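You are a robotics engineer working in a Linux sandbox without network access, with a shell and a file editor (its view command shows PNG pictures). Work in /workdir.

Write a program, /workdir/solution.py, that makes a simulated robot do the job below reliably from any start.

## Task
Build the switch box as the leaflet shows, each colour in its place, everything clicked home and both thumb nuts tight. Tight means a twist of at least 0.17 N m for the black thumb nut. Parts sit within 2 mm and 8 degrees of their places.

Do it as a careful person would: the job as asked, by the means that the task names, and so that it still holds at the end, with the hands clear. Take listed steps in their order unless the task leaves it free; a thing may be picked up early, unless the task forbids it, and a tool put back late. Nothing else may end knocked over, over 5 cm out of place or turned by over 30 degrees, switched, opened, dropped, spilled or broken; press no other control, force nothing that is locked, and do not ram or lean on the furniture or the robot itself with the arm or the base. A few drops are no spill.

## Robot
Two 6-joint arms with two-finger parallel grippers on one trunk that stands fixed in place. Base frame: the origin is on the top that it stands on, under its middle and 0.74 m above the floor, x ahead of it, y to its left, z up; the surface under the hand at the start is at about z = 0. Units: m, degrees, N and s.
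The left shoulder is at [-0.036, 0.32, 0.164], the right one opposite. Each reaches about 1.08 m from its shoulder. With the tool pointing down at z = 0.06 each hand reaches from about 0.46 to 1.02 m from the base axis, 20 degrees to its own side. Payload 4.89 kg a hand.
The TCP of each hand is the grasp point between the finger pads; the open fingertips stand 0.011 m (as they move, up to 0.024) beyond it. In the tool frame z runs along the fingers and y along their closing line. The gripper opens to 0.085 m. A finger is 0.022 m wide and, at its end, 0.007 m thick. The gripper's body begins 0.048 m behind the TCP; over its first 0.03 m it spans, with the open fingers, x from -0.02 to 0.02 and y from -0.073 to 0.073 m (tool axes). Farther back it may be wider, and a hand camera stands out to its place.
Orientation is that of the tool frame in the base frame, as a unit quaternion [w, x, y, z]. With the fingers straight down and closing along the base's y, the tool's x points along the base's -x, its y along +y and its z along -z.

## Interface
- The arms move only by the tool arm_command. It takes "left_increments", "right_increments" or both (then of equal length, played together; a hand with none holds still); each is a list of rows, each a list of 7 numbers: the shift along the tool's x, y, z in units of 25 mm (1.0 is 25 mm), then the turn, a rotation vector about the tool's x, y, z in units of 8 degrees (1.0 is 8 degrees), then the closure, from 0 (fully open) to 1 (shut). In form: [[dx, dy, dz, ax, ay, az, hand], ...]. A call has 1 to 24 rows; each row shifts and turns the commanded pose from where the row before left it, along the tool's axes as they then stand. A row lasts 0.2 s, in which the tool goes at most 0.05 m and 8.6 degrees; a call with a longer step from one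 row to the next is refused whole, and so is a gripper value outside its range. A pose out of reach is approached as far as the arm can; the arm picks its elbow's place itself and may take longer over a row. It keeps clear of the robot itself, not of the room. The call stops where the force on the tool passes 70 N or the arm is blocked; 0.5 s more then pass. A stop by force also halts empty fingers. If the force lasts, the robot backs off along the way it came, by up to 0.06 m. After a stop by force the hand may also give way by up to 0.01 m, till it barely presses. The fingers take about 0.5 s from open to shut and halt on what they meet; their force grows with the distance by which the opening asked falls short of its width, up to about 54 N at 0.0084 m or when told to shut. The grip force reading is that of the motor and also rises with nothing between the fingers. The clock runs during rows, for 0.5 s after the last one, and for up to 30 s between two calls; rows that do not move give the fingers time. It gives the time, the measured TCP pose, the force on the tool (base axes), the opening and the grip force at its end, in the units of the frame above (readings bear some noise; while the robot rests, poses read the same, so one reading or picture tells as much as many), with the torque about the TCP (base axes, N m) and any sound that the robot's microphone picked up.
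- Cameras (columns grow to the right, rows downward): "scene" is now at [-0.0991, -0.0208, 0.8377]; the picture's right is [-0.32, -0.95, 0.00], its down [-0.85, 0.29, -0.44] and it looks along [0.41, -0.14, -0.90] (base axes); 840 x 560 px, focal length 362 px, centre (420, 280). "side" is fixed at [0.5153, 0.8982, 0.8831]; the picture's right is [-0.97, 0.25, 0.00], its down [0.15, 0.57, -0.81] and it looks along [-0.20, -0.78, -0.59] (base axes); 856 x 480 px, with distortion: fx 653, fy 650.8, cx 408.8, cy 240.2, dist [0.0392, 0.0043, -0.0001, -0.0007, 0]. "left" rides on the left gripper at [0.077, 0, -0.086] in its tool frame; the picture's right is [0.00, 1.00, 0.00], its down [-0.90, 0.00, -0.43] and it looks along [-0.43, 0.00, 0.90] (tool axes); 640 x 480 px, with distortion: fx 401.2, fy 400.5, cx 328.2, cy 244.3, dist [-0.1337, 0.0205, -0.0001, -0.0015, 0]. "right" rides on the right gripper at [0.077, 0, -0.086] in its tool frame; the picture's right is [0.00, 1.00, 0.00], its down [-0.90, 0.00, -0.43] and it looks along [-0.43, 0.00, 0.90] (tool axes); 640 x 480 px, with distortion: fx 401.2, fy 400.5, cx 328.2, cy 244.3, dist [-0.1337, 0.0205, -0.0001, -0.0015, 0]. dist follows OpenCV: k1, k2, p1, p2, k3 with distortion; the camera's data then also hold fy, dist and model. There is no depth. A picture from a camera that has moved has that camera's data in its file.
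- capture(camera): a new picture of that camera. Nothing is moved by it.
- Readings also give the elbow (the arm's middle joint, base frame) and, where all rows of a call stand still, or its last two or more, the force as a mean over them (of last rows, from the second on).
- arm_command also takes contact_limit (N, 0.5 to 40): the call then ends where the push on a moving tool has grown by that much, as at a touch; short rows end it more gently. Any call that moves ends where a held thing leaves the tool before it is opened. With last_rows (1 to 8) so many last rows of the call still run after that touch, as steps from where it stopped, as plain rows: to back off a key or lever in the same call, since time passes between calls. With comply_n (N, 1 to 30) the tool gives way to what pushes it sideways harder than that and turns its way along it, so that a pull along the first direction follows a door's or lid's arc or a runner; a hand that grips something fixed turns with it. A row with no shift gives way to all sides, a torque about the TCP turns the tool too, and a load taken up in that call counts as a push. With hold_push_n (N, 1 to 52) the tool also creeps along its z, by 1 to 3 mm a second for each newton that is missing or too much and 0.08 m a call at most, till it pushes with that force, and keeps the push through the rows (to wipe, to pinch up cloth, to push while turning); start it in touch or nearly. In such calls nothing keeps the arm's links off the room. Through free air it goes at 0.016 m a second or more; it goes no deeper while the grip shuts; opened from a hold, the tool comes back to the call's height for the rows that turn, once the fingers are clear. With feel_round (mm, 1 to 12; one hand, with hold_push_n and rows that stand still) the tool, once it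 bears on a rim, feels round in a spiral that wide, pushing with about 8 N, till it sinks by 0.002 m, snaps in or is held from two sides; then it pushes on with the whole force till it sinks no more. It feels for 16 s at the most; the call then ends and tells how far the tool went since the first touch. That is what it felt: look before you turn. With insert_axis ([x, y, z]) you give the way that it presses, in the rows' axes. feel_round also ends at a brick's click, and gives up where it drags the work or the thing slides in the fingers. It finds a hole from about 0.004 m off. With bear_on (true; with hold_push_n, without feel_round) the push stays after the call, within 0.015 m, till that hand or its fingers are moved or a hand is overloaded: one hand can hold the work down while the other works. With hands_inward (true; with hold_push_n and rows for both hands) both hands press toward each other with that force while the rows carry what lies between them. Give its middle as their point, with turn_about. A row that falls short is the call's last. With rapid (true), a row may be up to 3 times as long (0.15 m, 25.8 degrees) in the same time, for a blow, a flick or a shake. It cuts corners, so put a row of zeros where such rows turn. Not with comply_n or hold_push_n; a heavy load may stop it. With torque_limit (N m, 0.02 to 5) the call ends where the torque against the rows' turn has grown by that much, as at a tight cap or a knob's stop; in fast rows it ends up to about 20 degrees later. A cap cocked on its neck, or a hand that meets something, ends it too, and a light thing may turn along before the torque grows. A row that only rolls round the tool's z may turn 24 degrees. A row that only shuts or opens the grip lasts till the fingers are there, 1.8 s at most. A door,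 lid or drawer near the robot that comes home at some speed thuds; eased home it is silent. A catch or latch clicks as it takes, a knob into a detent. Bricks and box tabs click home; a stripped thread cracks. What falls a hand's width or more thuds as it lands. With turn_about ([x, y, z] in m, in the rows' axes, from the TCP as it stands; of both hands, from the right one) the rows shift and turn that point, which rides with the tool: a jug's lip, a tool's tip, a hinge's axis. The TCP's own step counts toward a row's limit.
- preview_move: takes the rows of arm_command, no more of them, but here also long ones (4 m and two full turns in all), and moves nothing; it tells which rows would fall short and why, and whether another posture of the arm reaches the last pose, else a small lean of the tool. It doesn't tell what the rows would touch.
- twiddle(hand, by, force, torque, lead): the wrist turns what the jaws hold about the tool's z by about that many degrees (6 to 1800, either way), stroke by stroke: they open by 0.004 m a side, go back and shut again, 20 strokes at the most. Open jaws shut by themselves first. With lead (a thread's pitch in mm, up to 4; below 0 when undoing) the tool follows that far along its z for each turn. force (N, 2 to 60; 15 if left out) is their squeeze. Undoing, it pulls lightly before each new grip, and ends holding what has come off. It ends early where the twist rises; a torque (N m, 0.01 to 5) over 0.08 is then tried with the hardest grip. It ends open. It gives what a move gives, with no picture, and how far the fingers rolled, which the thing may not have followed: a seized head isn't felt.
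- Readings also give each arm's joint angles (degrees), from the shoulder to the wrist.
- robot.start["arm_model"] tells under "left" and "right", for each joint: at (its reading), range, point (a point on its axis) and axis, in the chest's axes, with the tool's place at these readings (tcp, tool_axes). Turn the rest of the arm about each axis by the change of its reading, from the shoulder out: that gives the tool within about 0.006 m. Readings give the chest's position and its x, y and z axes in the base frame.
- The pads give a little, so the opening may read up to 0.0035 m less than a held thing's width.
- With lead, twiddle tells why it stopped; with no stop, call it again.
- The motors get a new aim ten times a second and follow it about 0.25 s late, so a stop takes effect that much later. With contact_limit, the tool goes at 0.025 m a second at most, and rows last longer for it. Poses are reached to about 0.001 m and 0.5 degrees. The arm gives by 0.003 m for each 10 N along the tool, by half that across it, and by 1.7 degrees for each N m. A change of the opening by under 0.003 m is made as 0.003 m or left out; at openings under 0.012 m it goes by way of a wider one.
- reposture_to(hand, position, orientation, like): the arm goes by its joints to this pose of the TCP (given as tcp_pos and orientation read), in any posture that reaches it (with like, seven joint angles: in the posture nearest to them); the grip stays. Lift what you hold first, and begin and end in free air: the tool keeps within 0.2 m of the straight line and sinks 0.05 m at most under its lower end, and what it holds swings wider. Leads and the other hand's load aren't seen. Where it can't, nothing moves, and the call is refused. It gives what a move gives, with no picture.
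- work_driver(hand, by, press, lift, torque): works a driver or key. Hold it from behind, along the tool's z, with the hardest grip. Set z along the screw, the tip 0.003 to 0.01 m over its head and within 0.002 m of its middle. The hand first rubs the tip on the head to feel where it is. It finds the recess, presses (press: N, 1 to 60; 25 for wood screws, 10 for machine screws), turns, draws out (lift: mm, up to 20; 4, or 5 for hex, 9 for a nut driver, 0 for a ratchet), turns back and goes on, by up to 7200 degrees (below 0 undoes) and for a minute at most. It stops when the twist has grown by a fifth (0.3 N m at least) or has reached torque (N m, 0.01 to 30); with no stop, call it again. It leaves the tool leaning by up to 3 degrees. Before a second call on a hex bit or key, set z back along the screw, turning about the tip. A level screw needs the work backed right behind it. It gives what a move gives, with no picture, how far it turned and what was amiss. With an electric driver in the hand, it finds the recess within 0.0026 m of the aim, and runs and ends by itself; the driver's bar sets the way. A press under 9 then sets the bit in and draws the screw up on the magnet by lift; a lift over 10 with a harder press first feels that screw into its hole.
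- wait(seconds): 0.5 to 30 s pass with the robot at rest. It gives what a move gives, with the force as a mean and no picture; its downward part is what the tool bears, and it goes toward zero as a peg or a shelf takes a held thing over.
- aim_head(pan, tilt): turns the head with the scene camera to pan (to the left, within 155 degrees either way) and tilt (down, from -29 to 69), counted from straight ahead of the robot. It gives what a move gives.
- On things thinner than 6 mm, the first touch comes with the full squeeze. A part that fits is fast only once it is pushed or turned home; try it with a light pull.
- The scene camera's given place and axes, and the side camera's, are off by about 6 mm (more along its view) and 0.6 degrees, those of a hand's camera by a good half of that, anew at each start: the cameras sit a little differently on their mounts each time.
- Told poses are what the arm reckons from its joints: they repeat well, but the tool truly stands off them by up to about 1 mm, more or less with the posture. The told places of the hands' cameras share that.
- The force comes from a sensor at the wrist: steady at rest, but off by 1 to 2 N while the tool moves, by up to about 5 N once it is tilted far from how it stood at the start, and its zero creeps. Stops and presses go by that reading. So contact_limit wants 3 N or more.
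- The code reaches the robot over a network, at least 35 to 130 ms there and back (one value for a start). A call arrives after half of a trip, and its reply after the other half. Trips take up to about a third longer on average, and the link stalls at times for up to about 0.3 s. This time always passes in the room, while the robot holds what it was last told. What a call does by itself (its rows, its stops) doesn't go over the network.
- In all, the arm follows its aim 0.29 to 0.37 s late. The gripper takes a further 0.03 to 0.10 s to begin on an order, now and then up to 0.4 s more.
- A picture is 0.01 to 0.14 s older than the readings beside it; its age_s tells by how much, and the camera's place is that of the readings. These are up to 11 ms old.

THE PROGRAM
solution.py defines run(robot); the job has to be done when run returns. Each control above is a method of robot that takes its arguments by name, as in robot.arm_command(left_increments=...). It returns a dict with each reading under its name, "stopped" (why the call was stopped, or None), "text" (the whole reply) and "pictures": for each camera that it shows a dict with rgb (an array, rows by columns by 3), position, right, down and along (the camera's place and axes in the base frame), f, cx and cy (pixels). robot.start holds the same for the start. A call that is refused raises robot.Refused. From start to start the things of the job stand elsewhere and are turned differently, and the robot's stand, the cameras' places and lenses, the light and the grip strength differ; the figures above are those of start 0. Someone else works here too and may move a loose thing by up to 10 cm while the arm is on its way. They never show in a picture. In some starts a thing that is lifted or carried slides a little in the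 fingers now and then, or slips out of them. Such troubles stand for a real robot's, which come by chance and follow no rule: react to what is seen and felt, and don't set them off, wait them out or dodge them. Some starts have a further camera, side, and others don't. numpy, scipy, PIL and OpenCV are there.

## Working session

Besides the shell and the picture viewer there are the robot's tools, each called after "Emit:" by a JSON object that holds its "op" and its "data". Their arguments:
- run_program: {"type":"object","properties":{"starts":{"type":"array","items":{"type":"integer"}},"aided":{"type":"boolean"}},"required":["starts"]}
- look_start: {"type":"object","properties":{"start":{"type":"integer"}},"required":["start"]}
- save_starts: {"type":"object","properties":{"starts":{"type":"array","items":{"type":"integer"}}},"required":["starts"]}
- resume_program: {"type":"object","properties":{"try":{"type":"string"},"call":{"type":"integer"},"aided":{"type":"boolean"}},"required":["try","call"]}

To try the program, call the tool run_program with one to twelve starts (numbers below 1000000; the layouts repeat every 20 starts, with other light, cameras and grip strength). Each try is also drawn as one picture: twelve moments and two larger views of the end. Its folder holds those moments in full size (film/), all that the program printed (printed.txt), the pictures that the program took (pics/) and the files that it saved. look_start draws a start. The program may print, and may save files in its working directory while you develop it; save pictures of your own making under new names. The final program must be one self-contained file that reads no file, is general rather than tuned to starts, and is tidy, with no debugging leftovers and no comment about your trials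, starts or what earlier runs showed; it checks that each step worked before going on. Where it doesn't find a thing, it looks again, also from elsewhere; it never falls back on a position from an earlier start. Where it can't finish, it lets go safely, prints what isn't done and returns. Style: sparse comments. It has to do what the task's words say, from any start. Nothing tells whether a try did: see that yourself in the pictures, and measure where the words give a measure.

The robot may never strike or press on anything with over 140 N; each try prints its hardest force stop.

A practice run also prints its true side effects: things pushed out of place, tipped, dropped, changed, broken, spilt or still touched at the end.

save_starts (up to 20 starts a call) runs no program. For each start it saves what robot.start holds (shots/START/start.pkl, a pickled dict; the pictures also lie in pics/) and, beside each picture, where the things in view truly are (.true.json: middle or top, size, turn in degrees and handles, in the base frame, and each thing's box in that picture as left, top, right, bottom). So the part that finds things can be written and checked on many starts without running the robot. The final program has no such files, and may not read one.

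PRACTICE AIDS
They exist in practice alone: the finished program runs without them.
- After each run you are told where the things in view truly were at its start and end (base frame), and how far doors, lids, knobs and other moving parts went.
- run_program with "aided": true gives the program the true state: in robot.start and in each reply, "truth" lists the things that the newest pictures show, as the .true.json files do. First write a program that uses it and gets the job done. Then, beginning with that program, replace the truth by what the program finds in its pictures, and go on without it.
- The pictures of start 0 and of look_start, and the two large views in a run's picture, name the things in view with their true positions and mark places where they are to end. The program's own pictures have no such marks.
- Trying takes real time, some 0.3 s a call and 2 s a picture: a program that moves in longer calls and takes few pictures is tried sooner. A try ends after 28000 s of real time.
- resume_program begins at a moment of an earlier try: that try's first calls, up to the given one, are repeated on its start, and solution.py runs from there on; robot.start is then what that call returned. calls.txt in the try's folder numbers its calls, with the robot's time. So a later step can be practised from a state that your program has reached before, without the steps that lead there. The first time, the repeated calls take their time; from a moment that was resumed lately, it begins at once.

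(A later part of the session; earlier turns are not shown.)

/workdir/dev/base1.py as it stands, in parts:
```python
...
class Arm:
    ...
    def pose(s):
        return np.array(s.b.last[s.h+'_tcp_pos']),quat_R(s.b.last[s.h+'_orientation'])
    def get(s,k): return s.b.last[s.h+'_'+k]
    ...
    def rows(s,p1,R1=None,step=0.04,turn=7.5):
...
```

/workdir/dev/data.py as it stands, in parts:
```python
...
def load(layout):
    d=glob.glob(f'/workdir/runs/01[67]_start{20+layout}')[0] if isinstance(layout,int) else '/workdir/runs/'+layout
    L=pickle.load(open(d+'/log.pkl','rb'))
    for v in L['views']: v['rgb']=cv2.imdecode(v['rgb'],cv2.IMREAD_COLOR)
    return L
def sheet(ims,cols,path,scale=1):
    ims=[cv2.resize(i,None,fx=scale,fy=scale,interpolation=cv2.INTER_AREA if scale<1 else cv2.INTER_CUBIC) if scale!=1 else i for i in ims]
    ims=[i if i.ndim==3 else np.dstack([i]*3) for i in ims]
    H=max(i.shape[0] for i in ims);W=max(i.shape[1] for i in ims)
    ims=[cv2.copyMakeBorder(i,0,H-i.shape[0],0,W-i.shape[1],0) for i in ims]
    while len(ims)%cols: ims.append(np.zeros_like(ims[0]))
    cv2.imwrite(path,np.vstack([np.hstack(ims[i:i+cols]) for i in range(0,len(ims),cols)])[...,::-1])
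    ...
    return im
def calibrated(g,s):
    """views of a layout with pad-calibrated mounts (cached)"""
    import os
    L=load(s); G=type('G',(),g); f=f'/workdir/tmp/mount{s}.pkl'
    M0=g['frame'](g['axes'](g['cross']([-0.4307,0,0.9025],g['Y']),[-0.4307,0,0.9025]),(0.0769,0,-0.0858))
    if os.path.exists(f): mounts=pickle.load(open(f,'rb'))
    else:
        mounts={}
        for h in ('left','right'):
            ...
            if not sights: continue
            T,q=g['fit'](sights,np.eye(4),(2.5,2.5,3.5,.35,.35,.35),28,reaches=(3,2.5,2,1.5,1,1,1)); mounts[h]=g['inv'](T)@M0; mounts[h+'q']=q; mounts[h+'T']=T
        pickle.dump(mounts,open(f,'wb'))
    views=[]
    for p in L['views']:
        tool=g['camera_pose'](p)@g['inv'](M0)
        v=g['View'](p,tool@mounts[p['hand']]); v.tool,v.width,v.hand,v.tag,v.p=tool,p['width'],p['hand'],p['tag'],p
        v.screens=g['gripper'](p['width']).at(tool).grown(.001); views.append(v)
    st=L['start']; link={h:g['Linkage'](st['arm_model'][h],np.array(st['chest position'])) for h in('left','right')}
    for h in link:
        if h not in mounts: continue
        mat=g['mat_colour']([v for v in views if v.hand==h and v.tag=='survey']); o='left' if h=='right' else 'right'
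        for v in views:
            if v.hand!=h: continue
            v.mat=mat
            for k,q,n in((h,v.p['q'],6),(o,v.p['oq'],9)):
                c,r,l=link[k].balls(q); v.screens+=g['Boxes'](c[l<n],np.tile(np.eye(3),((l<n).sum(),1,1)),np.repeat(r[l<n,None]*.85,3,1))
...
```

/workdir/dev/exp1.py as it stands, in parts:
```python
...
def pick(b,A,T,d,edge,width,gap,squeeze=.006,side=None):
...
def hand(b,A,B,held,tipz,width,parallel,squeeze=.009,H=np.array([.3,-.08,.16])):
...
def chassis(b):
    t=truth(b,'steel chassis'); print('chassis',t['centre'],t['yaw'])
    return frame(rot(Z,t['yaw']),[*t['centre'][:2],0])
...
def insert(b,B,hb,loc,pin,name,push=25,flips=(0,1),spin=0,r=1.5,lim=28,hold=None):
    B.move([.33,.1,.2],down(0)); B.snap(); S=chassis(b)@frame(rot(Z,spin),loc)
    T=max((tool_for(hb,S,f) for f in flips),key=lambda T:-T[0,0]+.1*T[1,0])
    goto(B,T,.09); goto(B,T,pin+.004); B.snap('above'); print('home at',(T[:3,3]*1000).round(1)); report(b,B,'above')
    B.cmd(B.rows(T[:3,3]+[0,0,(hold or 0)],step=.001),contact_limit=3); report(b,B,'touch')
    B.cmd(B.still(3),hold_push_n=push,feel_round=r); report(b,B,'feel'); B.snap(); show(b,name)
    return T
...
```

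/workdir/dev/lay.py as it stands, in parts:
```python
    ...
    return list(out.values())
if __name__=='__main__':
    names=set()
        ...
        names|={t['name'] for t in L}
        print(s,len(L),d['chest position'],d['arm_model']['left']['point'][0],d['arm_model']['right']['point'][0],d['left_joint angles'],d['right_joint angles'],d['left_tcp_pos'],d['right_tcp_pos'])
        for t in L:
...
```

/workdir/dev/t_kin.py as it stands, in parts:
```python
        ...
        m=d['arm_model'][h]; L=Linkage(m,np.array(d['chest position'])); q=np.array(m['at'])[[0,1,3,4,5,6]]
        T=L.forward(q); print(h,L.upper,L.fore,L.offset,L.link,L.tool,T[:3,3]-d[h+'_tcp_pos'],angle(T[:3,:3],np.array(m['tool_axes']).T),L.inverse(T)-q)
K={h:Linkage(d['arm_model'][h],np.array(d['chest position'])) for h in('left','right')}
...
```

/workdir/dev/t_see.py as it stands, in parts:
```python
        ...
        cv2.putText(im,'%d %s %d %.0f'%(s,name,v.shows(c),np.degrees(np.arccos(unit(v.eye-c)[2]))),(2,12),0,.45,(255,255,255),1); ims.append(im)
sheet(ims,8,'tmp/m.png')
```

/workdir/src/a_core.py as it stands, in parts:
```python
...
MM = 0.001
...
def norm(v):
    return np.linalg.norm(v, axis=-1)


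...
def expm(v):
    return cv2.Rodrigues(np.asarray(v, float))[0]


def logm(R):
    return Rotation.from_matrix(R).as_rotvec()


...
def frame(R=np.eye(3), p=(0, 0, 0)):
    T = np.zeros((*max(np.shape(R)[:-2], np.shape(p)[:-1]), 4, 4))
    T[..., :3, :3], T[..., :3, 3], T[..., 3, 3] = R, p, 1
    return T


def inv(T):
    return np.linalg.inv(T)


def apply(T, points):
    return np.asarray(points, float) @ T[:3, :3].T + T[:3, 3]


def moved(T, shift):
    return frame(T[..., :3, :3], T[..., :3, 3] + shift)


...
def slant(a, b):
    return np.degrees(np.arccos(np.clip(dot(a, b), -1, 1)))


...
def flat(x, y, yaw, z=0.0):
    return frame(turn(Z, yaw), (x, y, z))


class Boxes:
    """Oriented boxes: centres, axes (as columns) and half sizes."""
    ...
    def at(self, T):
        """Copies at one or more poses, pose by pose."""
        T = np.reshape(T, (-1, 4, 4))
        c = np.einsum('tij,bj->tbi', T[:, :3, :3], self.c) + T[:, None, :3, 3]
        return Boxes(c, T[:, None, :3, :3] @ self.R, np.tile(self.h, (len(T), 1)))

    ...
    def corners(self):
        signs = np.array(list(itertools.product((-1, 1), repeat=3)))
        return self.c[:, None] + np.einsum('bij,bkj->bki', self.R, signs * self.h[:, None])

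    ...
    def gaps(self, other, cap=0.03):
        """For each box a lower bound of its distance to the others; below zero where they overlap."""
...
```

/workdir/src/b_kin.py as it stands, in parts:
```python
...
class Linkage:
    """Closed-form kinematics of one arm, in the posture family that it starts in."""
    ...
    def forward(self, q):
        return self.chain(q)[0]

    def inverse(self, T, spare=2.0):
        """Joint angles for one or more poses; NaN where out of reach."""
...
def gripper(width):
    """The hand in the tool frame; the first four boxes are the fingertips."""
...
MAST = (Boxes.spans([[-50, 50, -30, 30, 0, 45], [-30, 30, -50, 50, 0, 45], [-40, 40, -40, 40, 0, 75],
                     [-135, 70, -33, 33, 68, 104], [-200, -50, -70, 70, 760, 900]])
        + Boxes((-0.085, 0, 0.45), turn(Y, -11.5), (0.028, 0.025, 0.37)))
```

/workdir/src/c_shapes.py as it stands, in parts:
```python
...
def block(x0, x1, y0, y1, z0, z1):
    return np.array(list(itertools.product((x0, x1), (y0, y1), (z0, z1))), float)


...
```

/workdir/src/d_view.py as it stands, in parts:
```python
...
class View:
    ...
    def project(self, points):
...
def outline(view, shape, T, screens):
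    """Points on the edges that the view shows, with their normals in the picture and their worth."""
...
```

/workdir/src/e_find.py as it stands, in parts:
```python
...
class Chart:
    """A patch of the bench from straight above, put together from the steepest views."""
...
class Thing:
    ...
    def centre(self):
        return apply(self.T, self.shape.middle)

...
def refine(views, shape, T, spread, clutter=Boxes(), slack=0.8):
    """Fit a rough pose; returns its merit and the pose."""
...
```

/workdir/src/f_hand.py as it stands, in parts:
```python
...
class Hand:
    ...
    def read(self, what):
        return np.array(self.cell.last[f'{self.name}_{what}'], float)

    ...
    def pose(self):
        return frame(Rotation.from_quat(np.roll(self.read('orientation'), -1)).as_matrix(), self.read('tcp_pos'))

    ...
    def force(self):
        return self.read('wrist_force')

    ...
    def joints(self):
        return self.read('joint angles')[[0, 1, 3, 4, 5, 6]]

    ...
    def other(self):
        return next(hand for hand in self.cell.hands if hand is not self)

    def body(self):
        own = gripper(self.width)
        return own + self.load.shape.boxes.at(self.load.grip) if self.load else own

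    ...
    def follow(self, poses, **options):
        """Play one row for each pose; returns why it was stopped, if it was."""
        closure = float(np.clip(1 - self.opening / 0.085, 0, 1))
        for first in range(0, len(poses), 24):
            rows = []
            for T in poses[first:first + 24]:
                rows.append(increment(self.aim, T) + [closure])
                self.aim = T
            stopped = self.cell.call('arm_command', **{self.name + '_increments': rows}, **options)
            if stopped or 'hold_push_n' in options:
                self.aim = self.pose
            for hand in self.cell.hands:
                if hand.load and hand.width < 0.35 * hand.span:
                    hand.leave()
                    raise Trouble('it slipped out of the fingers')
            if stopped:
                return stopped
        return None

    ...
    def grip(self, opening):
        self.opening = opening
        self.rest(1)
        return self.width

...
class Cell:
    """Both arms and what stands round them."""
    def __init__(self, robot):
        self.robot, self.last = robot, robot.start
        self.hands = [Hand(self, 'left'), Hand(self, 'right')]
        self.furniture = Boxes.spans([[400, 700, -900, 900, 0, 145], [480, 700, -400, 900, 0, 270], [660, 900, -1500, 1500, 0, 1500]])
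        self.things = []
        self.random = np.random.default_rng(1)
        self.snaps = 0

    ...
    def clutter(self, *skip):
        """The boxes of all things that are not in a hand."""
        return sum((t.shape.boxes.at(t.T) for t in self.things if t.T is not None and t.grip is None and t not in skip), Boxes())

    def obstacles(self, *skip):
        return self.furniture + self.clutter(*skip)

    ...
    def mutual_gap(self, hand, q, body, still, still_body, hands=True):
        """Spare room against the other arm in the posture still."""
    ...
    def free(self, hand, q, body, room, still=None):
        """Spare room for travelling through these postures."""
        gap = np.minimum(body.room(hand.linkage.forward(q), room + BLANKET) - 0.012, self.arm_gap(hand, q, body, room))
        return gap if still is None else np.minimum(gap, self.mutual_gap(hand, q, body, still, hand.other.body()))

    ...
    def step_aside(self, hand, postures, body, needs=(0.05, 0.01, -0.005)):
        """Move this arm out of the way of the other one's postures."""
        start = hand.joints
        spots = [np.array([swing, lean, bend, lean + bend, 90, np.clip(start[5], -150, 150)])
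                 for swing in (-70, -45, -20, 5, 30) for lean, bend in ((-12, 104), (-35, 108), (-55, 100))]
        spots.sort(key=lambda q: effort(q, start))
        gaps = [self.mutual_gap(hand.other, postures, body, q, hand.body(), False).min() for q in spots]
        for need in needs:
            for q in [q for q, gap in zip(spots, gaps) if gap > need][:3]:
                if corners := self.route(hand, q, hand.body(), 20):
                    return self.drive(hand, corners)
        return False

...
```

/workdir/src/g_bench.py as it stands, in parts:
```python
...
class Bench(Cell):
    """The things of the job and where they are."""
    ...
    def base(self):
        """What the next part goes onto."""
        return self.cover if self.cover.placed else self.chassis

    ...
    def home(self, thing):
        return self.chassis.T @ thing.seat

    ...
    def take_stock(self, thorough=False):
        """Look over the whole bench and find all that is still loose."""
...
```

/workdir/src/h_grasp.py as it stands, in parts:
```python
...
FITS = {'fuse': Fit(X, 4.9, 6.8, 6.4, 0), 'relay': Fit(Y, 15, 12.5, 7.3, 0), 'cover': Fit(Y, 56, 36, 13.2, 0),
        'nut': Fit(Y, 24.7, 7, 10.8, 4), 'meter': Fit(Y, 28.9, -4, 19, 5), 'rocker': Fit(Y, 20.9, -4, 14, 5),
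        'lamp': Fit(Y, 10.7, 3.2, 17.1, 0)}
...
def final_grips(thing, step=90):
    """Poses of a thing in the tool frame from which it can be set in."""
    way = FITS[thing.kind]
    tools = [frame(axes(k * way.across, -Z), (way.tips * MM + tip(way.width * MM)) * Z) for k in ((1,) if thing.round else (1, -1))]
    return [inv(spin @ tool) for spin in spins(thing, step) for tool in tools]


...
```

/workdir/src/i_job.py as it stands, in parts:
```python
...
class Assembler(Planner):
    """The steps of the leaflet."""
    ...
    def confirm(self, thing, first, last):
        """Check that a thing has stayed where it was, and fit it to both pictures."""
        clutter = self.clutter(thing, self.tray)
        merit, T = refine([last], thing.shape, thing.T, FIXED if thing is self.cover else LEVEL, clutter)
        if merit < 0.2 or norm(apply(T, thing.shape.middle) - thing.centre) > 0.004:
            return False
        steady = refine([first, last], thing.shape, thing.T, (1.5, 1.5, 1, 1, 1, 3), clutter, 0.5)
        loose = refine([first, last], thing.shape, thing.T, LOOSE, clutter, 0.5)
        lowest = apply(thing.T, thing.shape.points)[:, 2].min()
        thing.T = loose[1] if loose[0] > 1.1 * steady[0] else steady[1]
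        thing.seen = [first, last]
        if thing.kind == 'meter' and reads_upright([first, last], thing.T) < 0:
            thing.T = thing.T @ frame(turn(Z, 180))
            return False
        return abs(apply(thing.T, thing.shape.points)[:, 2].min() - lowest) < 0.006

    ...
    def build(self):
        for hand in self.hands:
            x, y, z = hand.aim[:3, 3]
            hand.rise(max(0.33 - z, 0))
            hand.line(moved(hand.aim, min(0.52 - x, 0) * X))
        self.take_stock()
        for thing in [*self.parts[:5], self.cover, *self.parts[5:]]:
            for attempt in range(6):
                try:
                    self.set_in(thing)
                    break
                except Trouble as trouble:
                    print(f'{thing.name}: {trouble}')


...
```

```bash
cd /workdir; wc -l src/*.py | tail -12; cat > dev/trace.py <<'E'


import pickle,time,copy,os,traceback
np.set_printoptions(suppress=True,precision=2,linewidth=200)
S=dict(calls=0,depth=0,truth={},n=0,bench=None)
def say(*a): print('%6.1f #%d '%(S['bench'].last['clock'],S['calls'])+' '*S['depth']+' '.join(str(x) for x in a),flush=True)
def six(T): return np.r_[T[:3,3]*1000,np.degrees(logm(T[:3,:3]))].round(2)
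def short(v):
    if isinstance(v,(Hand,Thing)): return v.name
    if isinstance(v,Pick): return 'pick %s w%.1f o%.1f tilt%.0f p%s'%(v.hand.name,v.width*1e3,v.opening*1e3,slant((S['thing'].T@inv(v.grip))[:3,2],-Z),(v.grip[:3,3]*1e3).round(1))
    if isinstance(v,(bool,np.bool_,type(None))): return str(v)
    if isinstance(v,(float,np.floating)): return '%.3f'%v
    if isinstance(v,tuple): return '('+','.join(short(x) for x in v)+')'
    if isinstance(v,np.ndarray) and v.shape==(4,4): return str((v[:3,3]*1e3).round(1))
    return type(v).__name__
def wrap(cls,name,quiet=False):
    f=getattr(cls,name)
    def g(self,*a,**k):
        t=time.process_time(); S['depth']+=1
        try: r=f(self,*a,**k)
        except Trouble as e:
            S['depth']-=1; say(name,*[x.name for x in a if isinstance(x,(Hand,Thing))],'TROUBLE',e); raise
        S['depth']-=1
        if not quiet or not r: say(name,*[x.name for x in a if isinstance(x,(Hand,Thing))],'->',short(r),'cpu %.1f'%(time.process_time()-t))
        return r
    setattr(cls,name,g)
def overlay(items,tag,scale=3,box=55):
    ims=[]
    for view,pairs in items:
        c=view.project(apply(pairs[0][1],pairs[0][0].middle)); r=max(box,int(pairs[0][0].radius*420/norm(view.eye-pairs[0][1][:3,3]))); sc=scale*box/r
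        M=np.array([[sc,0,-(c[0]-r)*sc],[0,sc,-(c[1]-r)*sc]]); im=cv2.warpAffine(view.rgb,M,(2*box*scale,2*box*scale),flags=cv2.INTER_CUBIC)
        im=np.clip(im*(120/view.mat[1]),0,255).astype(np.uint8)
        for (shape,T,screens),col in zip(pairs,((255,0,255),(255,255,0))):
            p,_,w=outline(view,shape,T,screens)
            for q in (view.project(apply(T,p))-(c-r))*sc*16: cv2.circle(im,(int(q[0]),int(q[1])),11,col,-1,cv2.LINE_AA,4)
        ims.append(im)
    im=np.hstack(ims); cv2.putText(im,'%d %s'%(S['calls'],tag),(2,13),0,.5,(255,255,255),1); os.makedirs('ov',exist_ok=True)
    cv2.imwrite('ov/%04d_%s.jpg'%(S['calls'],tag.replace(' ','_')),im[...,::-1],[1,92])
_call=Cell.call
def call(self,name,**k):
    S['calls']+=1; r=_call(self,name,**k)
    for t in self.last.get('truth') or []: S['truth'][t['name']+(str(np.round(t['centre'][:2],1)) if 'nut' in t['name'] else '')]=t
    extra=[l[:110] for l in self.last['text'].split('\n') if l.startswith(('heard','fingers rolled')) or 'fell short' in l or 'fall short' in l]
    if r and 'changed by as much' not in r or extra: say('  !',(r or '')[:130],*extra)
    return r
Cell.call=call
_gauge=Assembler.gauge
def gauge(self,hand,views,parents=None,*a,**k):
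    th=hand.load; before=th.grip.copy(); m=_gauge(self,hand,views,parents,*a,**k); P=parents or [hand.pose]*len(views)
    d=np.r_[(apply(th.grip,th.shape.middle)-apply(before,th.shape.middle))*1000,np.degrees(logm(th.grip[:3,:3]@before[:3,:3].T))].round(2)
    say('gauge',hand.name,len(views),'merit %.2f'%m,'change',d,'w %.1f'%(hand.width*1e3))
    overlay([(v,[(th.shape,p@th.grip,v.screens+self.clutter())]+([(self.base.shape,p@inv(hand.pose)@self.base.T,v.screens+hand.body().at(p))] if parents else [])) for v,p in zip(views,P)],'gauge '+th.name)
    return m
Assembler.gauge=gauge
_confirm=Assembler.confirm
def confirm(self,thing,first,last):
    before=thing.centre; r=_confirm(self,thing,first,last)
    say('confirm',r,'merit %.2f %.2f'%tuple(refine([v],thing.shape,thing.T,(1,1,1,1,1,1))[0] for v in(first,last)),'change',((thing.centre-before)*1e3).round(1),'at',(thing.centre*1e3).round(1),'low %.1f'%(apply(thing.T,thing.shape.points)[:,2].min()*1e3),'up',thing.T[2,:3].round(2))
    overlay([(v,[(thing.shape,thing.T,None)]) for v in(first,last)],'confirm '+thing.name); return r
Assembler.confirm=confirm
_spot=Bench.spot_parts
def spot_parts(self,parts,*a,**k):
    r=_spot(self,parts,*a,**k); say('spot',*['%s %.2f'%(p.name[:1]+p.kind,r[p][0] if p in r else 0) for p in parts]); return r
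Bench.spot_parts=spot_parts
_reg=Bench.register
def register(self,view,*a):
    T,s=_reg(self,view,*a); say('register %.2f'%s,six(inv(self.base.T)@T)); return T,s
Bench.register=register
_left=Assembler.left_to_go
def left_to_go(self,hand,T):
    r=_left(self,hand,T); say('left %.2f'%r,'side',((hand.pose-T)[:2,3]@self.chassis.T[:2,:2]*1e3).round(2),'F',hand.force); return r
Assembler.left_to_go=left_to_go
_bear=Assembler.bear_down
def bear_down(self,hand,most,lowest):
    log=[]; f=hand.follow
    def follow(*a,**k):
        n=self.snaps; r=f(*a,**k); log.append('%.1f:%.0f%s'%((hand.pose[2,3]-lowest)*1e3,hand.force[2],'*'*(self.snaps>n))); return r
    hand.follow=follow
    try: return _bear(self,hand,most,lowest)
    finally: del hand.follow; say('bear',*log)
Assembler.bear_down=bear_down
for n in 'plan pick_up hand_over put_down search take_stock enter press screw_down'.split(): wrap(Assembler,n)
for n in 'look meeting locate suits step_aside adjusted drive'.split(): wrap(Assembler,n,True)
wrap(Hand,'calibrate')
_set_in=Assembler.set_in
def set_in(self,thing):
    S['thing']=thing
    mat=copy.copy(self.mat); mat.spectrum=mat.edges=mat.colour=None
    pickle.dump(dict(things=[{k:v for k,v in t.__dict__.items() if k not in('shape','stances','seen')} for t in self.things],furniture=self.furniture.__dict__,mat=mat.__dict__,
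        hands=[dict(mount=h.mount,mat=h.mat,aim=h.aim,opening=h.opening,span=h.span,load=h.load and h.load.name) for h in self.hands]),open('state%d.pkl'%S['calls'],'wb'))
    say('=====',thing.name,None if thing.T is None else (thing.centre*1e3).round(0))
    if thing.name==globals().get('UNTIL'): raise SystemExit
    if thing.placed: return
    _set_in(self,thing)
    if S['truth']:
        self.call('capture',camera='scene'); ch=[t for t in S['truth'].values() if 'chassis' in t['name']][0]; C=flat(*ch['centre'][:2],ch['yaw'])
        for t in self.last['truth']:
            if all(w in t['name'] for w in thing.name.replace('first','').replace('second','').split()): say('TRUE',(apply(inv(C),t['centre'])-apply(thing.seat,thing.shape.middle)).round(4)*1e3,t['yaw']-ch['yaw'],t['tilt'])
Assembler.set_in=set_in
def run(robot):
    b=S['bench']=Assembler(robot)
    try:
        if globals().get('RESUME'):
            st=pickle.load(open('/workdir/runs/%s/state%d.pkl'%RESUME,'rb')); S['calls']=RESUME[1]
            for t,d in zip(b.things,st['things']): t.__dict__.update(d)
            b.furniture=Boxes(**st['furniture']); b.mat=Chart.__new__(Chart); b.mat.__dict__.update(st['mat'])
            for h,d in zip(b.hands,st['hands']): h.__dict__.update(d); h.load=next((t for t in b.things if t.name==d['load']),None)
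            b.assemble()
        else: b.build()
    except SystemExit: pass
    except Exception: print(traceback.format_exc())
    say('END cpu %.0f'%time.process_time())
E
python3 - <<'E'
s=open('src/i_job.py').read()
s=s.replace("""        self.take_stock()
        for thing in [""","""        self.take_stock()
        self.assemble()

    def assemble(self):
        for thing in [""")
open('src/i_job.py','w').write(s)
E
cat > dev/fake.py <<'E'
"""Kinematic stand-in: tests planning on the true poses, without pictures."""
import sys,time,traceback; sys.path.insert(0,'dev')
from data import *
import glob,os
code=''.join(open(f).read() for f in sorted(glob.glob('/workdir/src/[a-z]_*.py'))); open('/workdir/tmp/all.py','w').write(code)
exec(compile(code,'/workdir/tmp/all.py','exec'))
np.set_printoptions(suppress=True,precision=2,linewidth=200)
class Fake:
    def __init__(s,start):
        s.start=dict(start); s.now=dict(start); s.now['text']=''; s.now['stopped']=None; s.clock=0
        s.link={h:Linkage(start['arm_model'][h],np.array(start['chest position'])) for h in('left','right')}
        s.T={h:frame(Rotation.from_quat(np.roll(start[h+'_orientation'],-1)).as_matrix(),start[h+'_tcp_pos']) for h in s.link}
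    def arm_command(s,**k):
        h='left' if 'left_increments' in k else 'right'; rows=k[h+'_increments']
        for r in rows:
            assert norm(np.array(r[:3]))<=2.0001 and (norm(np.array(r[3:6]))*8<=8.6 or abs(r[5])*8<=24 and abs(r[3])+abs(r[4])<1e-6),r
            s.T[h]=s.T[h]@frame(expm(np.radians(r[3:6])*8),np.array(r[:3])*.025)
        q=s.link[h].inverse(s.T[h],0); s.clock+=.2*len(rows)+.6
        if not np.isfinite(q).all(): print('   UNREACHABLE',h,s.T[h][:3,3]); q=np.array(s.now[h+'_joint angles'])[[0,1,3,4,5,6]]
        w=.085*(1-rows[-1][6]); w=max(w,s.block.get(h,0))
        s.now.update({h+'_tcp_pos':s.T[h][:3,3].copy(),h+'_orientation':np.roll(Rotation.from_matrix(s.T[h][:3,:3]).as_quat(),1),h+'_joint angles':np.insert(q,2,0),h+'_grip_width':w,'clock':s.clock})
        return dict(s.now)
    def capture(s,camera):
        s.clock+=.1; s.shots+=1
        return dict(s.now,pictures={camera:dict(rgb=np.zeros((480,640,3),np.uint8),f=401,cx=320,cy=240)})
class Blind(Assembler):
    def gauge(s,*a,**k): return 1
    def locate(s,*a,**k): return True
    def confirm(s,*a): return True
    def track(s,v): pass
    def register(s,v,*a): return s.base.T,1
    def screw_down(s,*a): pass
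    def grasp(s,thing,pick):
        s.robot.block[pick.hand.name]=pick.width; s.notes.append('%s%.0f'%(pick.hand.name[0],slant((thing.T@inv(pick.grip))[:3,2],-Z))+('n' if pick.opening-pick.width<.007 else '')); return super().grasp(thing,pick)
    def hand_over(s,giver,thing):
        s.robot.block[giver.other.name]=FITS[thing.kind].width*MM; r=super().hand_over(giver,thing); s.notes.append('H' if r else 'h'); s.robot.block[(giver if r else giver.other).name]=0; return r
    def put_down(s,hand): s.notes.append('PUT'); super().put_down(hand); s.robot.block[hand.name]=0
    def look(s,hand,*a,**k):
        v=super().look(hand,*a,**k)
        if not v: s.notes.append('noview'+('S' if k.get('beside') else ''))
        return v
    def bear_down(s,hand,*a): return True
    def step_aside(s,*a,**k):
        r=super().step_aside(*a,**k); s.notes.append('a' if r else 'ASIDEFAIL'); return r
reads_upright=lambda *a:1
def scene(s):
    f='/workdir/tmp/scene%d.pkl'%s
    if not os.path.exists(f):
        L,V,m=calibrated(globals(),s); V=[v for v in V if v.tag=='survey']; b=Assembler(Fake(L['start'])); b.survey=lambda:V; b.take_stock()
        mat=b.mat; mat.spectrum=mat.edges=mat.colour=None; st={k:v for k,v in L['start'].items() if k!='pictures'}
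        pickle.dump((st,[t.T for t in b.things],b.furniture.__dict__,mat.__dict__),open(f,'wb'))
    st,Ts,fu,mat=pickle.load(open(f,'rb')); r=Fake(st); r.block={}; r.shots=0; b=Blind(r); b.notes=[]
    for t,T in zip(b.things,Ts): t.T=T
    b.furniture=Boxes(**fu); b.mat=Chart.__new__(Chart); b.mat.__dict__.update(mat); return b
if __name__=='__main__':
    for s in map(int,sys.argv[1:]):
        b=scene(s); t0=time.time(); row=[]
        for th in [*b.parts[:5],b.cover,*b.parts[5:]]:
            b.notes=[]
            if th.T is None: row.append(th.name+':MISSING'); continue
            try: b.set_in(th)
            except Trouble as e:
                b.notes.append('TROUBLE '+th.name+' '+str(e)+str(th.centre.round(3))); th.grip=None; th.placed=True; th.T=b.home(th)
                for h in b.hands: h.load=None
            b.robot.block={}; row.append('.'.join(b.notes))
        print(s,'clock %.0f shots %d cpu %.0f |'%(b.robot.clock,b.robot.shots,time.time()-t0),' '.join(row),flush=True)
E
export OMP_NUM_THREADS=1 OPENBLAS_NUM_THREADS=1; python3 dev/fake.py 2 2>&1 | tail -20
```

```text
  180 src/a_core.py
  109 src/b_kin.py
  100 src/c_shapes.py
  162 src/d_view.py
  242 src/e_find.py
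  272 src/f_hand.py
  206 src/g_bench.py
  199 src/h_grasp.py
  267 src/i_job.py
 1737 total
    ~~~~~~~~~~~^^^^^^^^^^^^^^^^^^^^^^^^^^^^^^^^^^^^^^^^^^^^^^^^^^^^^^^^
  File "/workdir/tmp/all.py", line 1064, in travel
    self.step_aside(other, np.r_[strung([hand.joints, postures[0]], 8), postures], body, (0.05 + 0.07 * attempt, 0.01, -0.005))
    ~~~~~~~~~~~~~~~^^^^^^^^^^^^^^^^^^^^^^^^^^^^^^^^^^^^^^^^^^^^^^^^^^^^^^^^^^^^^^^^^^^^^^^^^^^^^^^^^^^^^^^^^^^^^^^^^^^^^^^^^^^^
  File "/workdir/dev/fake.py", line 44, in step_aside
    r=super().step_aside(*a,**k); s.notes.append('a' if r else 'ASIDEFAIL'); return r
  File "/workdir/tmp/all.py", line 1047, in step_aside
    return self.drive(hand, corners)
           ~~~~~~~~~~^^^^^^^^^^^^^^^
  File "/workdir/tmp/all.py", line 1031, in drive
    hand.follow(rows + [path[-1]] * (1 + rest))
    ~~~~~~~~~~~^^^^^^^^^^^^^^^^^^^^^^^^^^^^^^^^
  File "/workdir/tmp/all.py", line 855, in follow
    stopped = self.cell.call('arm_command', **{self.name + '_increments': rows}, **options)
  File "/workdir/tmp/all.py", line 955, in call
    reply = getattr(self.robot, name)(**arguments)
  File "/workdir/dev/fake.py", line 16, in arm_command
    assert norm(np.array(r[:3]))<=2.0001 and (norm(np.array(r[3:6]))*8<=8.6 or abs(r[5])*8<=24 and abs(r[3])+abs(r[4])<1e-6),r
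           ^^^^^^^^^^^^^^^^^^^^^^^^^^^^^^^^^^^^^^^^^^^^^^^^^^^^^^^^^^^^^^^^^^^^^^^^^^^^^^^^^^^^^^^^^^^^^^^^^^^^^^^^^^^^^^^^^
AssertionError: [19.67293899276581, 5.402180625528987, 11.500502831398238, 0.019734250085346742, 0.0012682824897314647, -2.650281458954848, 0.78]
```

```bash
cd /workdir; export OMP_NUM_THREADS=1 OPENBLAS_NUM_THREADS=1; python3 dev/fake.py 2 2>&1 | grep -v '^    ' | head -20; python3 - <<'E'
import sys; sys.path.insert(0,'dev')
from fake import *
b=scene(2)
for h in b.hands: print(h.joints, h.linkage.forward(h.joints)[:3,3], h.aim[:3,3])
E
```

```text
   UNREACHABLE right [ 0.02 -0.29  0.44]
Traceback (most recent call last):
  File "/workdir/dev/fake.py", line 61, in <module>
  File "/workdir/tmp/all.py", line 1684, in set_in
  File "/workdir/tmp/all.py", line 1613, in fetch
  File "/workdir/tmp/all.py", line 1507, in pick_up
  File "/workdir/dev/fake.py", line 39, in look
  File "/workdir/tmp/all.py", line 1132, in look
  File "/workdir/tmp/all.py", line 1064, in travel
  File "/workdir/dev/fake.py", line 44, in step_aside
  File "/workdir/tmp/all.py", line 1047, in step_aside
  File "/workdir/tmp/all.py", line 1031, in drive
  File "/workdir/tmp/all.py", line 855, in follow
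  File "/workdir/tmp/all.py", line 955, in call
  File "/workdir/dev/fake.py", line 16, in arm_command
AssertionError: [19.67293899276581, 5.402180625528987, 11.500502831398238, 0.019734250085346742, 0.0012682824897314647, -2.650281458954848, 0.78]
[18.6  9.5 81.5 90.9 90.  18.7] [0.55 0.11 0.33] [0.55 0.11 0.33]
[ -4.1  -1.9 102.6 100.6  90.   -4. ] [ 0.54 -0.32  0.27] [ 0.54 -0.32  0.27]
```

```bash
cd /workdir; export OMP_NUM_THREADS=1 OPENBLAS_NUM_THREADS=1; sed -i 's/((-12, 104), (-35, 108), (-55, 100))/((-12, 104), (-30, 108), (-38, 96))/' src/f_hand.py; (python3 dev/fake.py 0 1 2 3 4 5 6 7 8 9 > tmp/o1 2>&1 &  python3 dev/fake.py 10 11 12 13 14 15 16 17 18 19 > tmp/o2 2>&1; wait); cat tmp/o1 tmp/o2 | cut -c1-420 | tail -50
```

```text
Still running in the background as job /tmp/bash_jobs.1000/b396339dbb21 (pid 4177).
```

```bash
cd /workdir; cat tmp/o1 tmp/o2 | cut -c1-520 | tail -50
```

```text
0 clock 802 shots 173 cpu 94 | r0.H.a r30.h.PUT.a.a.r0.H.a.noviewS l0.H.a r0.h.PUT.a.r0.h.PUT.r0.h.PUT.r0.h.PUT.r0.h.PUT.r0.h.PUT.TROUBLE brown fuse no grip for setting it in[0.33 0.06 0.  ] r0.H.a l0 r0.a r15.h.PUT.a.r0 r15.h.PUT.a.r0 r0.H.a r0.a.H.a r30.a.H a.r0.H.a l0.H r0.a.a.H.a r0.a.H.a r15.H
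1 clock 797 shots 167 cpu 72 | ASIDEFAIL.ASIDEFAIL.ASIDEFAIL.ASIDEFAIL.ASIDEFAIL.TROUBLE blue fuse no clear way[ 0.13 -0.27  0.  ] l0n.H.a ASIDEFAIL.ASIDEFAIL.ASIDEFAIL.ASIDEFAIL.ASIDEFAIL.ASIDEFAIL.ASIDEFAIL.ASIDEFAIL.ASIDEFAIL.ASIDEFAIL.ASIDEFAIL.ASIDEFAIL.noview.a.a.ASIDEFAIL.ASIDEFAIL.ASIDEFAIL.l45.h.PUT.l0.H.a a.l30.h.PUT.l0.h.PUT.l0.h.PUT.l0.h.PUT.l0.h.PUT.l0.h.PUT.TROUBLE brown fuse no grip for setting it in[0.33 0.1  0.  ] l1.H.a l0.a r15.h.PUT.a.a.l0 r0 a.l1 r0.H a.l0.H.a r30.H a.l0.H.a r15.h.PUT.a.r0.H.a 
2 clock 773 shots 169 cpu 33 | r0.H a.l0.H.a a.l0.H.a r0.h.PUT.r0.h.PUT.r0.h.PUT.r0.h.PUT.r0.h.PUT.r0.h.PUT.TROUBLE brown fuse no grip for setting it in[0.41 0.07 0.  ] r1.H.a l0.a l0 r0 r1.a a.l15.H.a a.r0.H.a l15.h.PUT.a.l0.H.a a.r0.H.a l0.a.H.a a.l0.H.a a.l30.H.a a.r0.H.a
3 clock 773 shots 170 cpu 51 | r0.H a.l0.H.a a.l15.h.PUT.a.a.l0.H.a r15.h.PUT.r0.h.PUT.r0.h.PUT.r0.h.PUT.r0.h.PUT.r0.h.PUT.TROUBLE brown fuse no grip for setting it in[0.17 0.04 0.  ] r0.H.a a.a.l0.h.PUT.l0 r0 r0.a r0 r0.H r0.H l0.H r0.H a.r15.H.a a.l0.H.a.noviewS r0.H r0.H
4 clock 728 shots 172 cpu 50 | l0.H.a r0.H r0.H r0.h.PUT.a.r0.h.PUT.r0.h.PUT.r0.h.PUT.r0.h.PUT.r0.h.PUT.TROUBLE brown fuse no grip for setting it in[0.32 0.04 0.  ] r1.H l0.h.PUT.a.l0 r0.a a.l0 a.r45.H l0.H.a r0.H r0.H r0.H l0.H a.r0.H r0.H r15.H
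5 clock 753 shots 165 cpu 63 | r0.H a.a.r0.H l15.h.PUT.l0.a.H.a r0.h.PUT.a.r0.h.PUT.r0.h.PUT.r0.h.PUT.r0.h.PUT.r0.h.PUT.TROUBLE brown fuse no grip for setting it in[ 0.19 -0.01  0.  ] r1.H a.l0.h.PUT.l0.h.PUT.l0.h.PUT.a.l0.h.PUT.TROUBLE cover no room to put it down[ 0.04 -0.19  0.03] ASIDEFAIL.ASIDEFAIL.ASIDEFAIL.l0 a.l0 a.l25 l0.H r0.H.a r30.h.PUT.a.r15.H r0.H.a l0.H.noviewS r0.H TROUBLE yellow lamp no way to grip it[ 0.26 -0.02  0.01] l0.a.H.a
6 clock 748 shots 172 cpu 28 | r15.h.PUT.r0.H.a a.r0.H r0.H a.l0.h.PUT.l0.h.PUT.l0.h.PUT.l0.h.PUT.l0.h.PUT.l0.h.PUT.TROUBLE brown fuse no grip for setting it in[ 0.28 -0.01  0.  ] a.l0.H.a l0.h.PUT.a.l0 a.r0 r0.a r1 r15.H r0.H a.l0.H r0.H.a r0.H r0.H r0.H.a r30.h.PUT.a.l0
7 clock 793 shots 178 cpu 29 | r30.h.PUT.r0.H r15.h.PUT.r0.h.PUT.a.r0.H r0.H r0.h.PUT.r0.h.PUT.a.r0.h.PUT.r0.h.PUT.r0.h.PUT.r0.h.PUT.TROUBLE brown fuse no grip for setting it in[0.32 0.01 0.  ] a.r0.H l0.a l0 a.l0 r0.a r0.H r0.H a.r0.H a.l0.h.PUT.a.r0.H a.l30.H.a r0.H.a a.r0.H r0.H
8 clock 693 shots 162 cpu 31 | r0.H a.l0.H a.l0.H r0.h.PUT.r0.h.PUT.r0.h.PUT.r0.h.PUT.r0.h.PUT.r0.h.PUT.TROUBLE brown fuse no grip for setting it in[ 0.29 -0.03  0.  ] r0.H a.r0 r27 a.l0 r0.a r0n.h.PUT.r0.a.H.a r30.H r45.H r0.H a.l0.H.a TROUBLE green lamp no way to grip it[ 0.09 -0.05  0.01] a.l0.h.PUT.a.r0.H r15.H
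10 clock 736 shots 168 cpu 92 | r0.h.PUT.r0.H l0.H a.l15.h.PUT.l0.H a.r0.h.PUT.r0.h.PUT.r0.h.PUT.r0.h.PUT.r0.h.PUT.r0.h.PUT.TROUBLE brown fuse no grip for setting it in[ 0.29 -0.01  0.  ] r30.h.PUT.r0.H l0.a a.l0 r30.h.PUT.a.r0 r1.a r0.H l0.H a.l15.H a.r0.H l0.H.a a.r0.H r0.H TROUBLE blue lamp no way to grip it[ 0.4  -0.14  0.01]
11 clock 672 shots 154 cpu 63 | r0.H a.l45.h.PUT.l0.H.a r0.H TROUBLE brown fuse no way to grip it[ 0.22 -0.41  0.  ] r0.H l0.a a.l0 r15.h.PUT.a.a.l0 r0.a l0.a.H.a r0.H a.l0.H.a a.l0.H.a r15.H r0.H r0.H a.l30.H.a
12 clock 620 shots 149 cpu 42 | r0.H r0.H r0.H r15.h.PUT.a.r0.h.PUT.r0.h.PUT.r0.h.PUT.r0.h.PUT.r0.h.PUT.TROUBLE brown fuse no grip for setting it in[0.25 0.06 0.  ] r1.H l0 r0.a r15.h.PUT.a.l0 a.l0 r0.H r0.H TROUBLE yellow rocker no way to grip it[ 0.52 -0.26  0.01] r0.H r15.H r0.H r0.H TROUBLE blue lamp no way to grip it[ 0.4  -0.14  0.01]
13 clock 751 shots 173 cpu 64 | a.r0.H TROUBLE red fuse no way to grip it[ 0.06 -0.07  0.  ] a.l15.h.PUT.a.r0.H r0.h.PUT.a.r0.h.PUT.r0.h.PUT.r0.h.PUT.r0.h.PUT.r0.h.PUT.TROUBLE brown fuse no grip for setting it in[ 0.41 -0.06  0.  ] r0.h.PUT.r0.h.PUT.r0.h.PUT.a.r0.h.PUT.r0.h.PUT.r0.h.PUT.TROUBLE relay no grip for setting it in[ 0.41 -0.04  0.01] l0 r0.h.PUT.a.l0 r0 a.l0 r0.H r0.H r0.H r0.H r15.H a.r15.h.PUT.r0.H r30.H a.l15.H.a
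14 clock 641 shots 144 cpu 37 | a.l30.h.PUT.l15.h.PUT.l15.h.PUT.l15.h.PUT.l15.h.PUT.l0.H.TROUBLE blue fuse no grip for setting it in[0.15 0.02 0.  ] l0.H.a.noviewS TROUBLE yellow fuse no way to grip it[ 0.4  -0.09  0.  ] r0.h.PUT.r0.h.PUT.r0.h.PUT.r0.h.PUT.r0.h.PUT.r0.h.PUT.TROUBLE brown fuse no grip for setting it in[0.14 0.01 0.  ] TROUBLE relay no way to grip it[ 0.33 -0.02  0.01] l0 r0.a r0 r0.a r0.H.a l0.a.H.a r0n.a.H.a a.l0.H.a a.r0.H.a TROUBLE green lamp no way to grip it[ 0.29 -0.01  0.01] r0.H.a l0.H
15 clock 757 shots 173 cpu 48 | r0.h.PUT.r0.H a.l0.H.a.noviewS r0.H.a a.l0.h.PUT.l0.h.PUT.l0.h.PUT.l0.h.PUT.l0.h.PUT.l0.h.PUT.TROUBLE brown fuse no grip for setting it in[ 0.2  -0.03  0.  ] r30.H l0.a a.l0 r0.H.a r0.a r0.a.H.a r45.h.PUT.a.l0.H.a r0.H.a r0.H a.l0.H.a r0.H l15n.a.H.a a.r0.H.a
16 clock 657 shots 152 cpu 55 | r0.H l0.H.a r0.H.a a.l30.h.PUT.l0.h.PUT.l0.h.PUT.l0.h.PUT.l0.h.PUT.l0.h.PUT.TROUBLE brown fuse no grip for setting it in[0.23 0.03 0.  ] l1.H a.l0.h.PUT.l0 r0.a r0 r0.a a.r0.H.a TROUBLE green rocker no way to grip it[0.1  0.   0.01] a.l0.H.a TROUBLE blue rocker no way to grip it[0.24 0.18 0.01] r0.a.H.a r15.H a.l0.H.a r0n.h.PUT.r0.H
17 clock 709 shots 156 cpu 48 | r0.H a.l0.H.a r0.H.a r0.h.PUT.a.r0.h.PUT.r0.h.PUT.r0.h.PUT.r0.h.PUT.r0.h.PUT.TROUBLE brown fuse no grip for setting it in[ 0.29 -0.01  0.  ] r0.H l0.a a.l0 r30.h.PUT.a.r0 a.l0 a.r15.H a.l25 l0.a.H.a r0.H TROUBLE red lamp no way to grip it[ 0.12 -0.32  0.01] a.l0.H.a r0.H.a r0.H
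```

```bash
cd /workdir; export OMP_NUM_THREADS=1 OPENBLAS_NUM_THREADS=1; sleep 100; tail -n 2 tmp/o1 tmp/o2 | cut -c1-520; cat > tmp/t.py <<'E'
import sys; sys.path.insert(0,'dev')
from fake import *
b=scene(2); th=b.parts[3]; way=FITS['fuse']
for g in final_grips(th):
    T=moved(b.home(th)@inv(g),.001*Z)
    for w in (.0049,.0089): print(w,(gripper(w).at(T).gaps(b.obstacles(th),.005)*1000).round(1))
b=scene(1)
for h in b.hands: print(h.joints,h.aim[:3,3], b.free(h,h.joints[None],h.body(),b.obstacles()), b.mutual_gap(h,h.joints[None],h.body(),h.other.joints,h.body()))
ims=[]
for s in range(20):
    b=scene(s); im=np.zeros((400,640,3),np.uint8); P=lambda p:np.c_[320-p[:,1]*450,380-p[:,0]*450].astype(np.int32)
    for bx,col in [(b.furniture[b.furniture.h[:,1]<1],(90,60,30)),(MAST[:3],(99,99,99))]+[(t.shape.boxes.at(t.T),(255,255,255) if t.shape.radius>.1 else (255,255,0)) for t in b.things if t.T is not None]:
        for c in bx.corners(): cv2.polylines(im,[cv2.convexHull(P(c))],True,col,1)
    for h in b.hands: cv2.circle(im,tuple(int(v) for v in P(h.linkage.base[None])[0]),34,(0,99,255))
    cv2.putText(im,str(s),(2,22),0,.8,(255,255,255),1); ims.append(im[60:,90:])
sheet([ims[k] for k in (5,8,10,11,12,13,14,16,17)],3,'tmp/m.png')
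E
python3 tmp/t.py
```

```text
==> tmp/o1 <==
8 clock 693 shots 162 cpu 31 | r0.H a.l0.H a.l0.H r0.h.PUT.r0.h.PUT.r0.h.PUT.r0.h.PUT.r0.h.PUT.r0.h.PUT.TROUBLE brown fuse no grip for setting it in[ 0.29 -0.03  0.  ] r0.H a.r0 r27 a.l0 r0.a r0n.h.PUT.r0.a.H.a r30.H r45.H r0.H a.l0.H.a TROUBLE green lamp no way to grip it[ 0.09 -0.05  0.01] a.l0.h.PUT.a.r0.H r15.H
9 clock 671 shots 151 cpu 64 | l0.H.a r0.H.a a.l0.H.a a.r1.h.PUT.r0 r1.H l0.h.PUT.a.l0 r0.a r0.a r0 r0.a.H.a a.l0.H.a a.r15.H l0.a.H.a r0.a.H.a l15.H TROUBLE yellow lamp no way to grip it[ 0.4  -0.18  0.01] r0.a.H.a

==> tmp/o2 <==
16 clock 657 shots 152 cpu 55 | r0.H l0.H.a r0.H.a a.l30.h.PUT.l0.h.PUT.l0.h.PUT.l0.h.PUT.l0.h.PUT.l0.h.PUT.TROUBLE brown fuse no grip for setting it in[0.23 0.03 0.  ] l1.H a.l0.h.PUT.l0 r0.a r0 r0.a a.r0.H.a TROUBLE green rocker no way to grip it[0.1  0.   0.01] a.l0.H.a TROUBLE blue rocker no way to grip it[0.24 0.18 0.01] r0.a.H.a r15.H a.l0.H.a r0n.h.PUT.r0.H
17 clock 709 shots 156 cpu 48 | r0.H a.l0.H.a r0.H.a r0.h.PUT.a.r0.h.PUT.r0.h.PUT.r0.h.PUT.r0.h.PUT.r0.h.PUT.TROUBLE brown fuse no grip for setting it in[ 0.29 -0.01  0.  ] r0.H l0.a a.l0 r30.h.PUT.a.r0 a.l0 a.r15.H a.l25 l0.a.H.a r0.H TROUBLE red lamp no way to grip it[ 0.12 -0.32  0.01] a.l0.H.a r0.H.a r0.H
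0.0049 [ 5.   5.   5.   5.   5.   3.9  5.   5.  -1.8  5.   5.   5.   5.   5.   5. ]
0.0089 [ 5.   5.   5.   5.   5.   1.7  5.   5.  -3.6  5.   5.   5.   5.   5.   5. ]
0.0049 [ 5.   5.   5.   5.   3.9  5.  -1.8  5.   5.   5.   5.   5.   5.   5.   5. ]
0.0089 [ 5.   5.   5.   5.   1.7  5.  -3.6  5.   5.   5.   5.   5.   5.   5.   5. ]
[39.6 20.2 67.9 88.2 90.  39.6] [ 0.47 -0.09  0.33] [0.02] [0.02]
[-33.5 -28.1 116.4  88.3  90.  -33.5] [ 0.38 -0.47  0.31] [0.02] [0.02]
```

View /workdir/tmp/m.png

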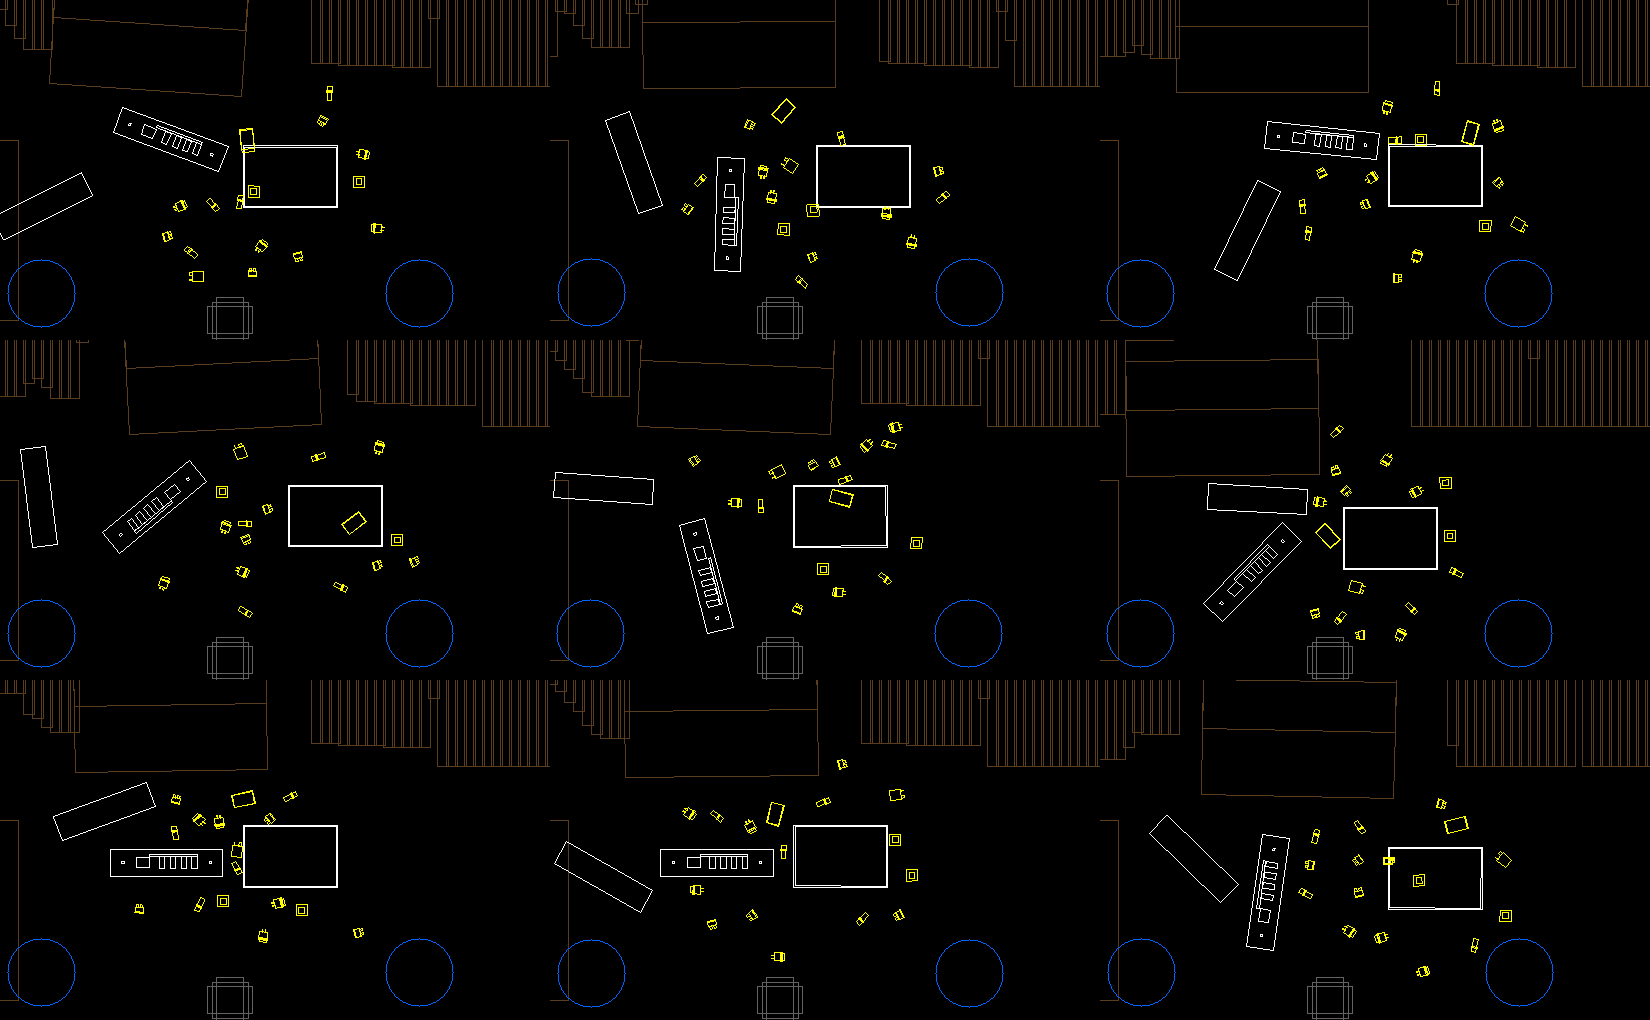

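```bash
cd /workdir; cat tmp/o2 | tail -n 2 | cut -c1-500; ps aux | grep fake | head; cat dev/t_grip.py
```

```text
16 clock 657 shots 152 cpu 55 | r0.H l0.H.a r0.H.a a.l30.h.PUT.l0.h.PUT.l0.h.PUT.l0.h.PUT.l0.h.PUT.l0.h.PUT.TROUBLE brown fuse no grip for setting it in[0.23 0.03 0.  ] l1.H a.l0.h.PUT.l0 r0.a r0 r0.a a.r0.H.a TROUBLE green rocker no way to grip it[0.1  0.   0.01] a.l0.H.a TROUBLE blue rocker no way to grip it[0.24 0.18 0.01] r0.a.H.a r15.H a.l0.H.a r0n.h.PUT.r0.H
17 clock 709 shots 156 cpu 48 | r0.H a.l0.H.a r0.H.a r0.h.PUT.a.r0.h.PUT.r0.h.PUT.r0.h.PUT.r0.h.PUT.r0.h.PUT.TROUBLE brown fuse no grip for setting it in[ 0.29 -0.01  0.  ] r0.H l0.a a.l0 r30.h.PUT.a.r0 a.l0 a.r15.H a.l25 l0.a.H.a r0.H TROUBLE red lamp no way to grip it[ 0.12 -0.32  0.01] a.l0.H.a r0.H.a r0.H
agent     4250  0.0  0.0   4320  2608 ?        S    21:17   0:00 grep fake
import sys,pickle; sys.path.insert(0,'/workdir/dev')
from cam import *; from ba import fix
Xc=pickle.load(open('/workdir/runs/006_start14/ba.pkl','rb'))
L=pickle.load(open('/workdir/runs/014_start14/log.pkl','rb'))
ims=[]
for i,ax in ((0,1),(1,1),(2,1),(3,1),(8,0),(9,0)):
    d=L[i]; c=fix(d,Xc['left']); p,R=d['other']; res=.0004; H=.26 
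    o=p-R[:,2]*.1+(R[:,0]*-0.008 if ax==1 else 0)
    im=c.ortho(o,R[:,ax],-R[:,2],.22,H,res)[:,:,::-1].copy(); im=(255*(im/255.)**.55).astype('u1')
    for k in range(-20,21):
        u=int(round((k*.01+.11)/res)); v=int(round((.03-k*.01)/res))
        col=(0,0,255) if k%5==0 else (255,200,0)
        o2=im.copy(); cv2.line(o2,(u,0),(u,999),col,1); cv2.line(o2,(0,v),(999,v),col,1); im=cv2.addWeighted(im,.55,o2,.45,0)
    cv2.putText(im,str(d['ow']),(5,20),0,.6,(255,0,255),2); ims.append(im)
cv2.imwrite('tmp/a.png',np.vstack([np.hstack(ims[:3]),np.hstack(ims[3:])]))
```

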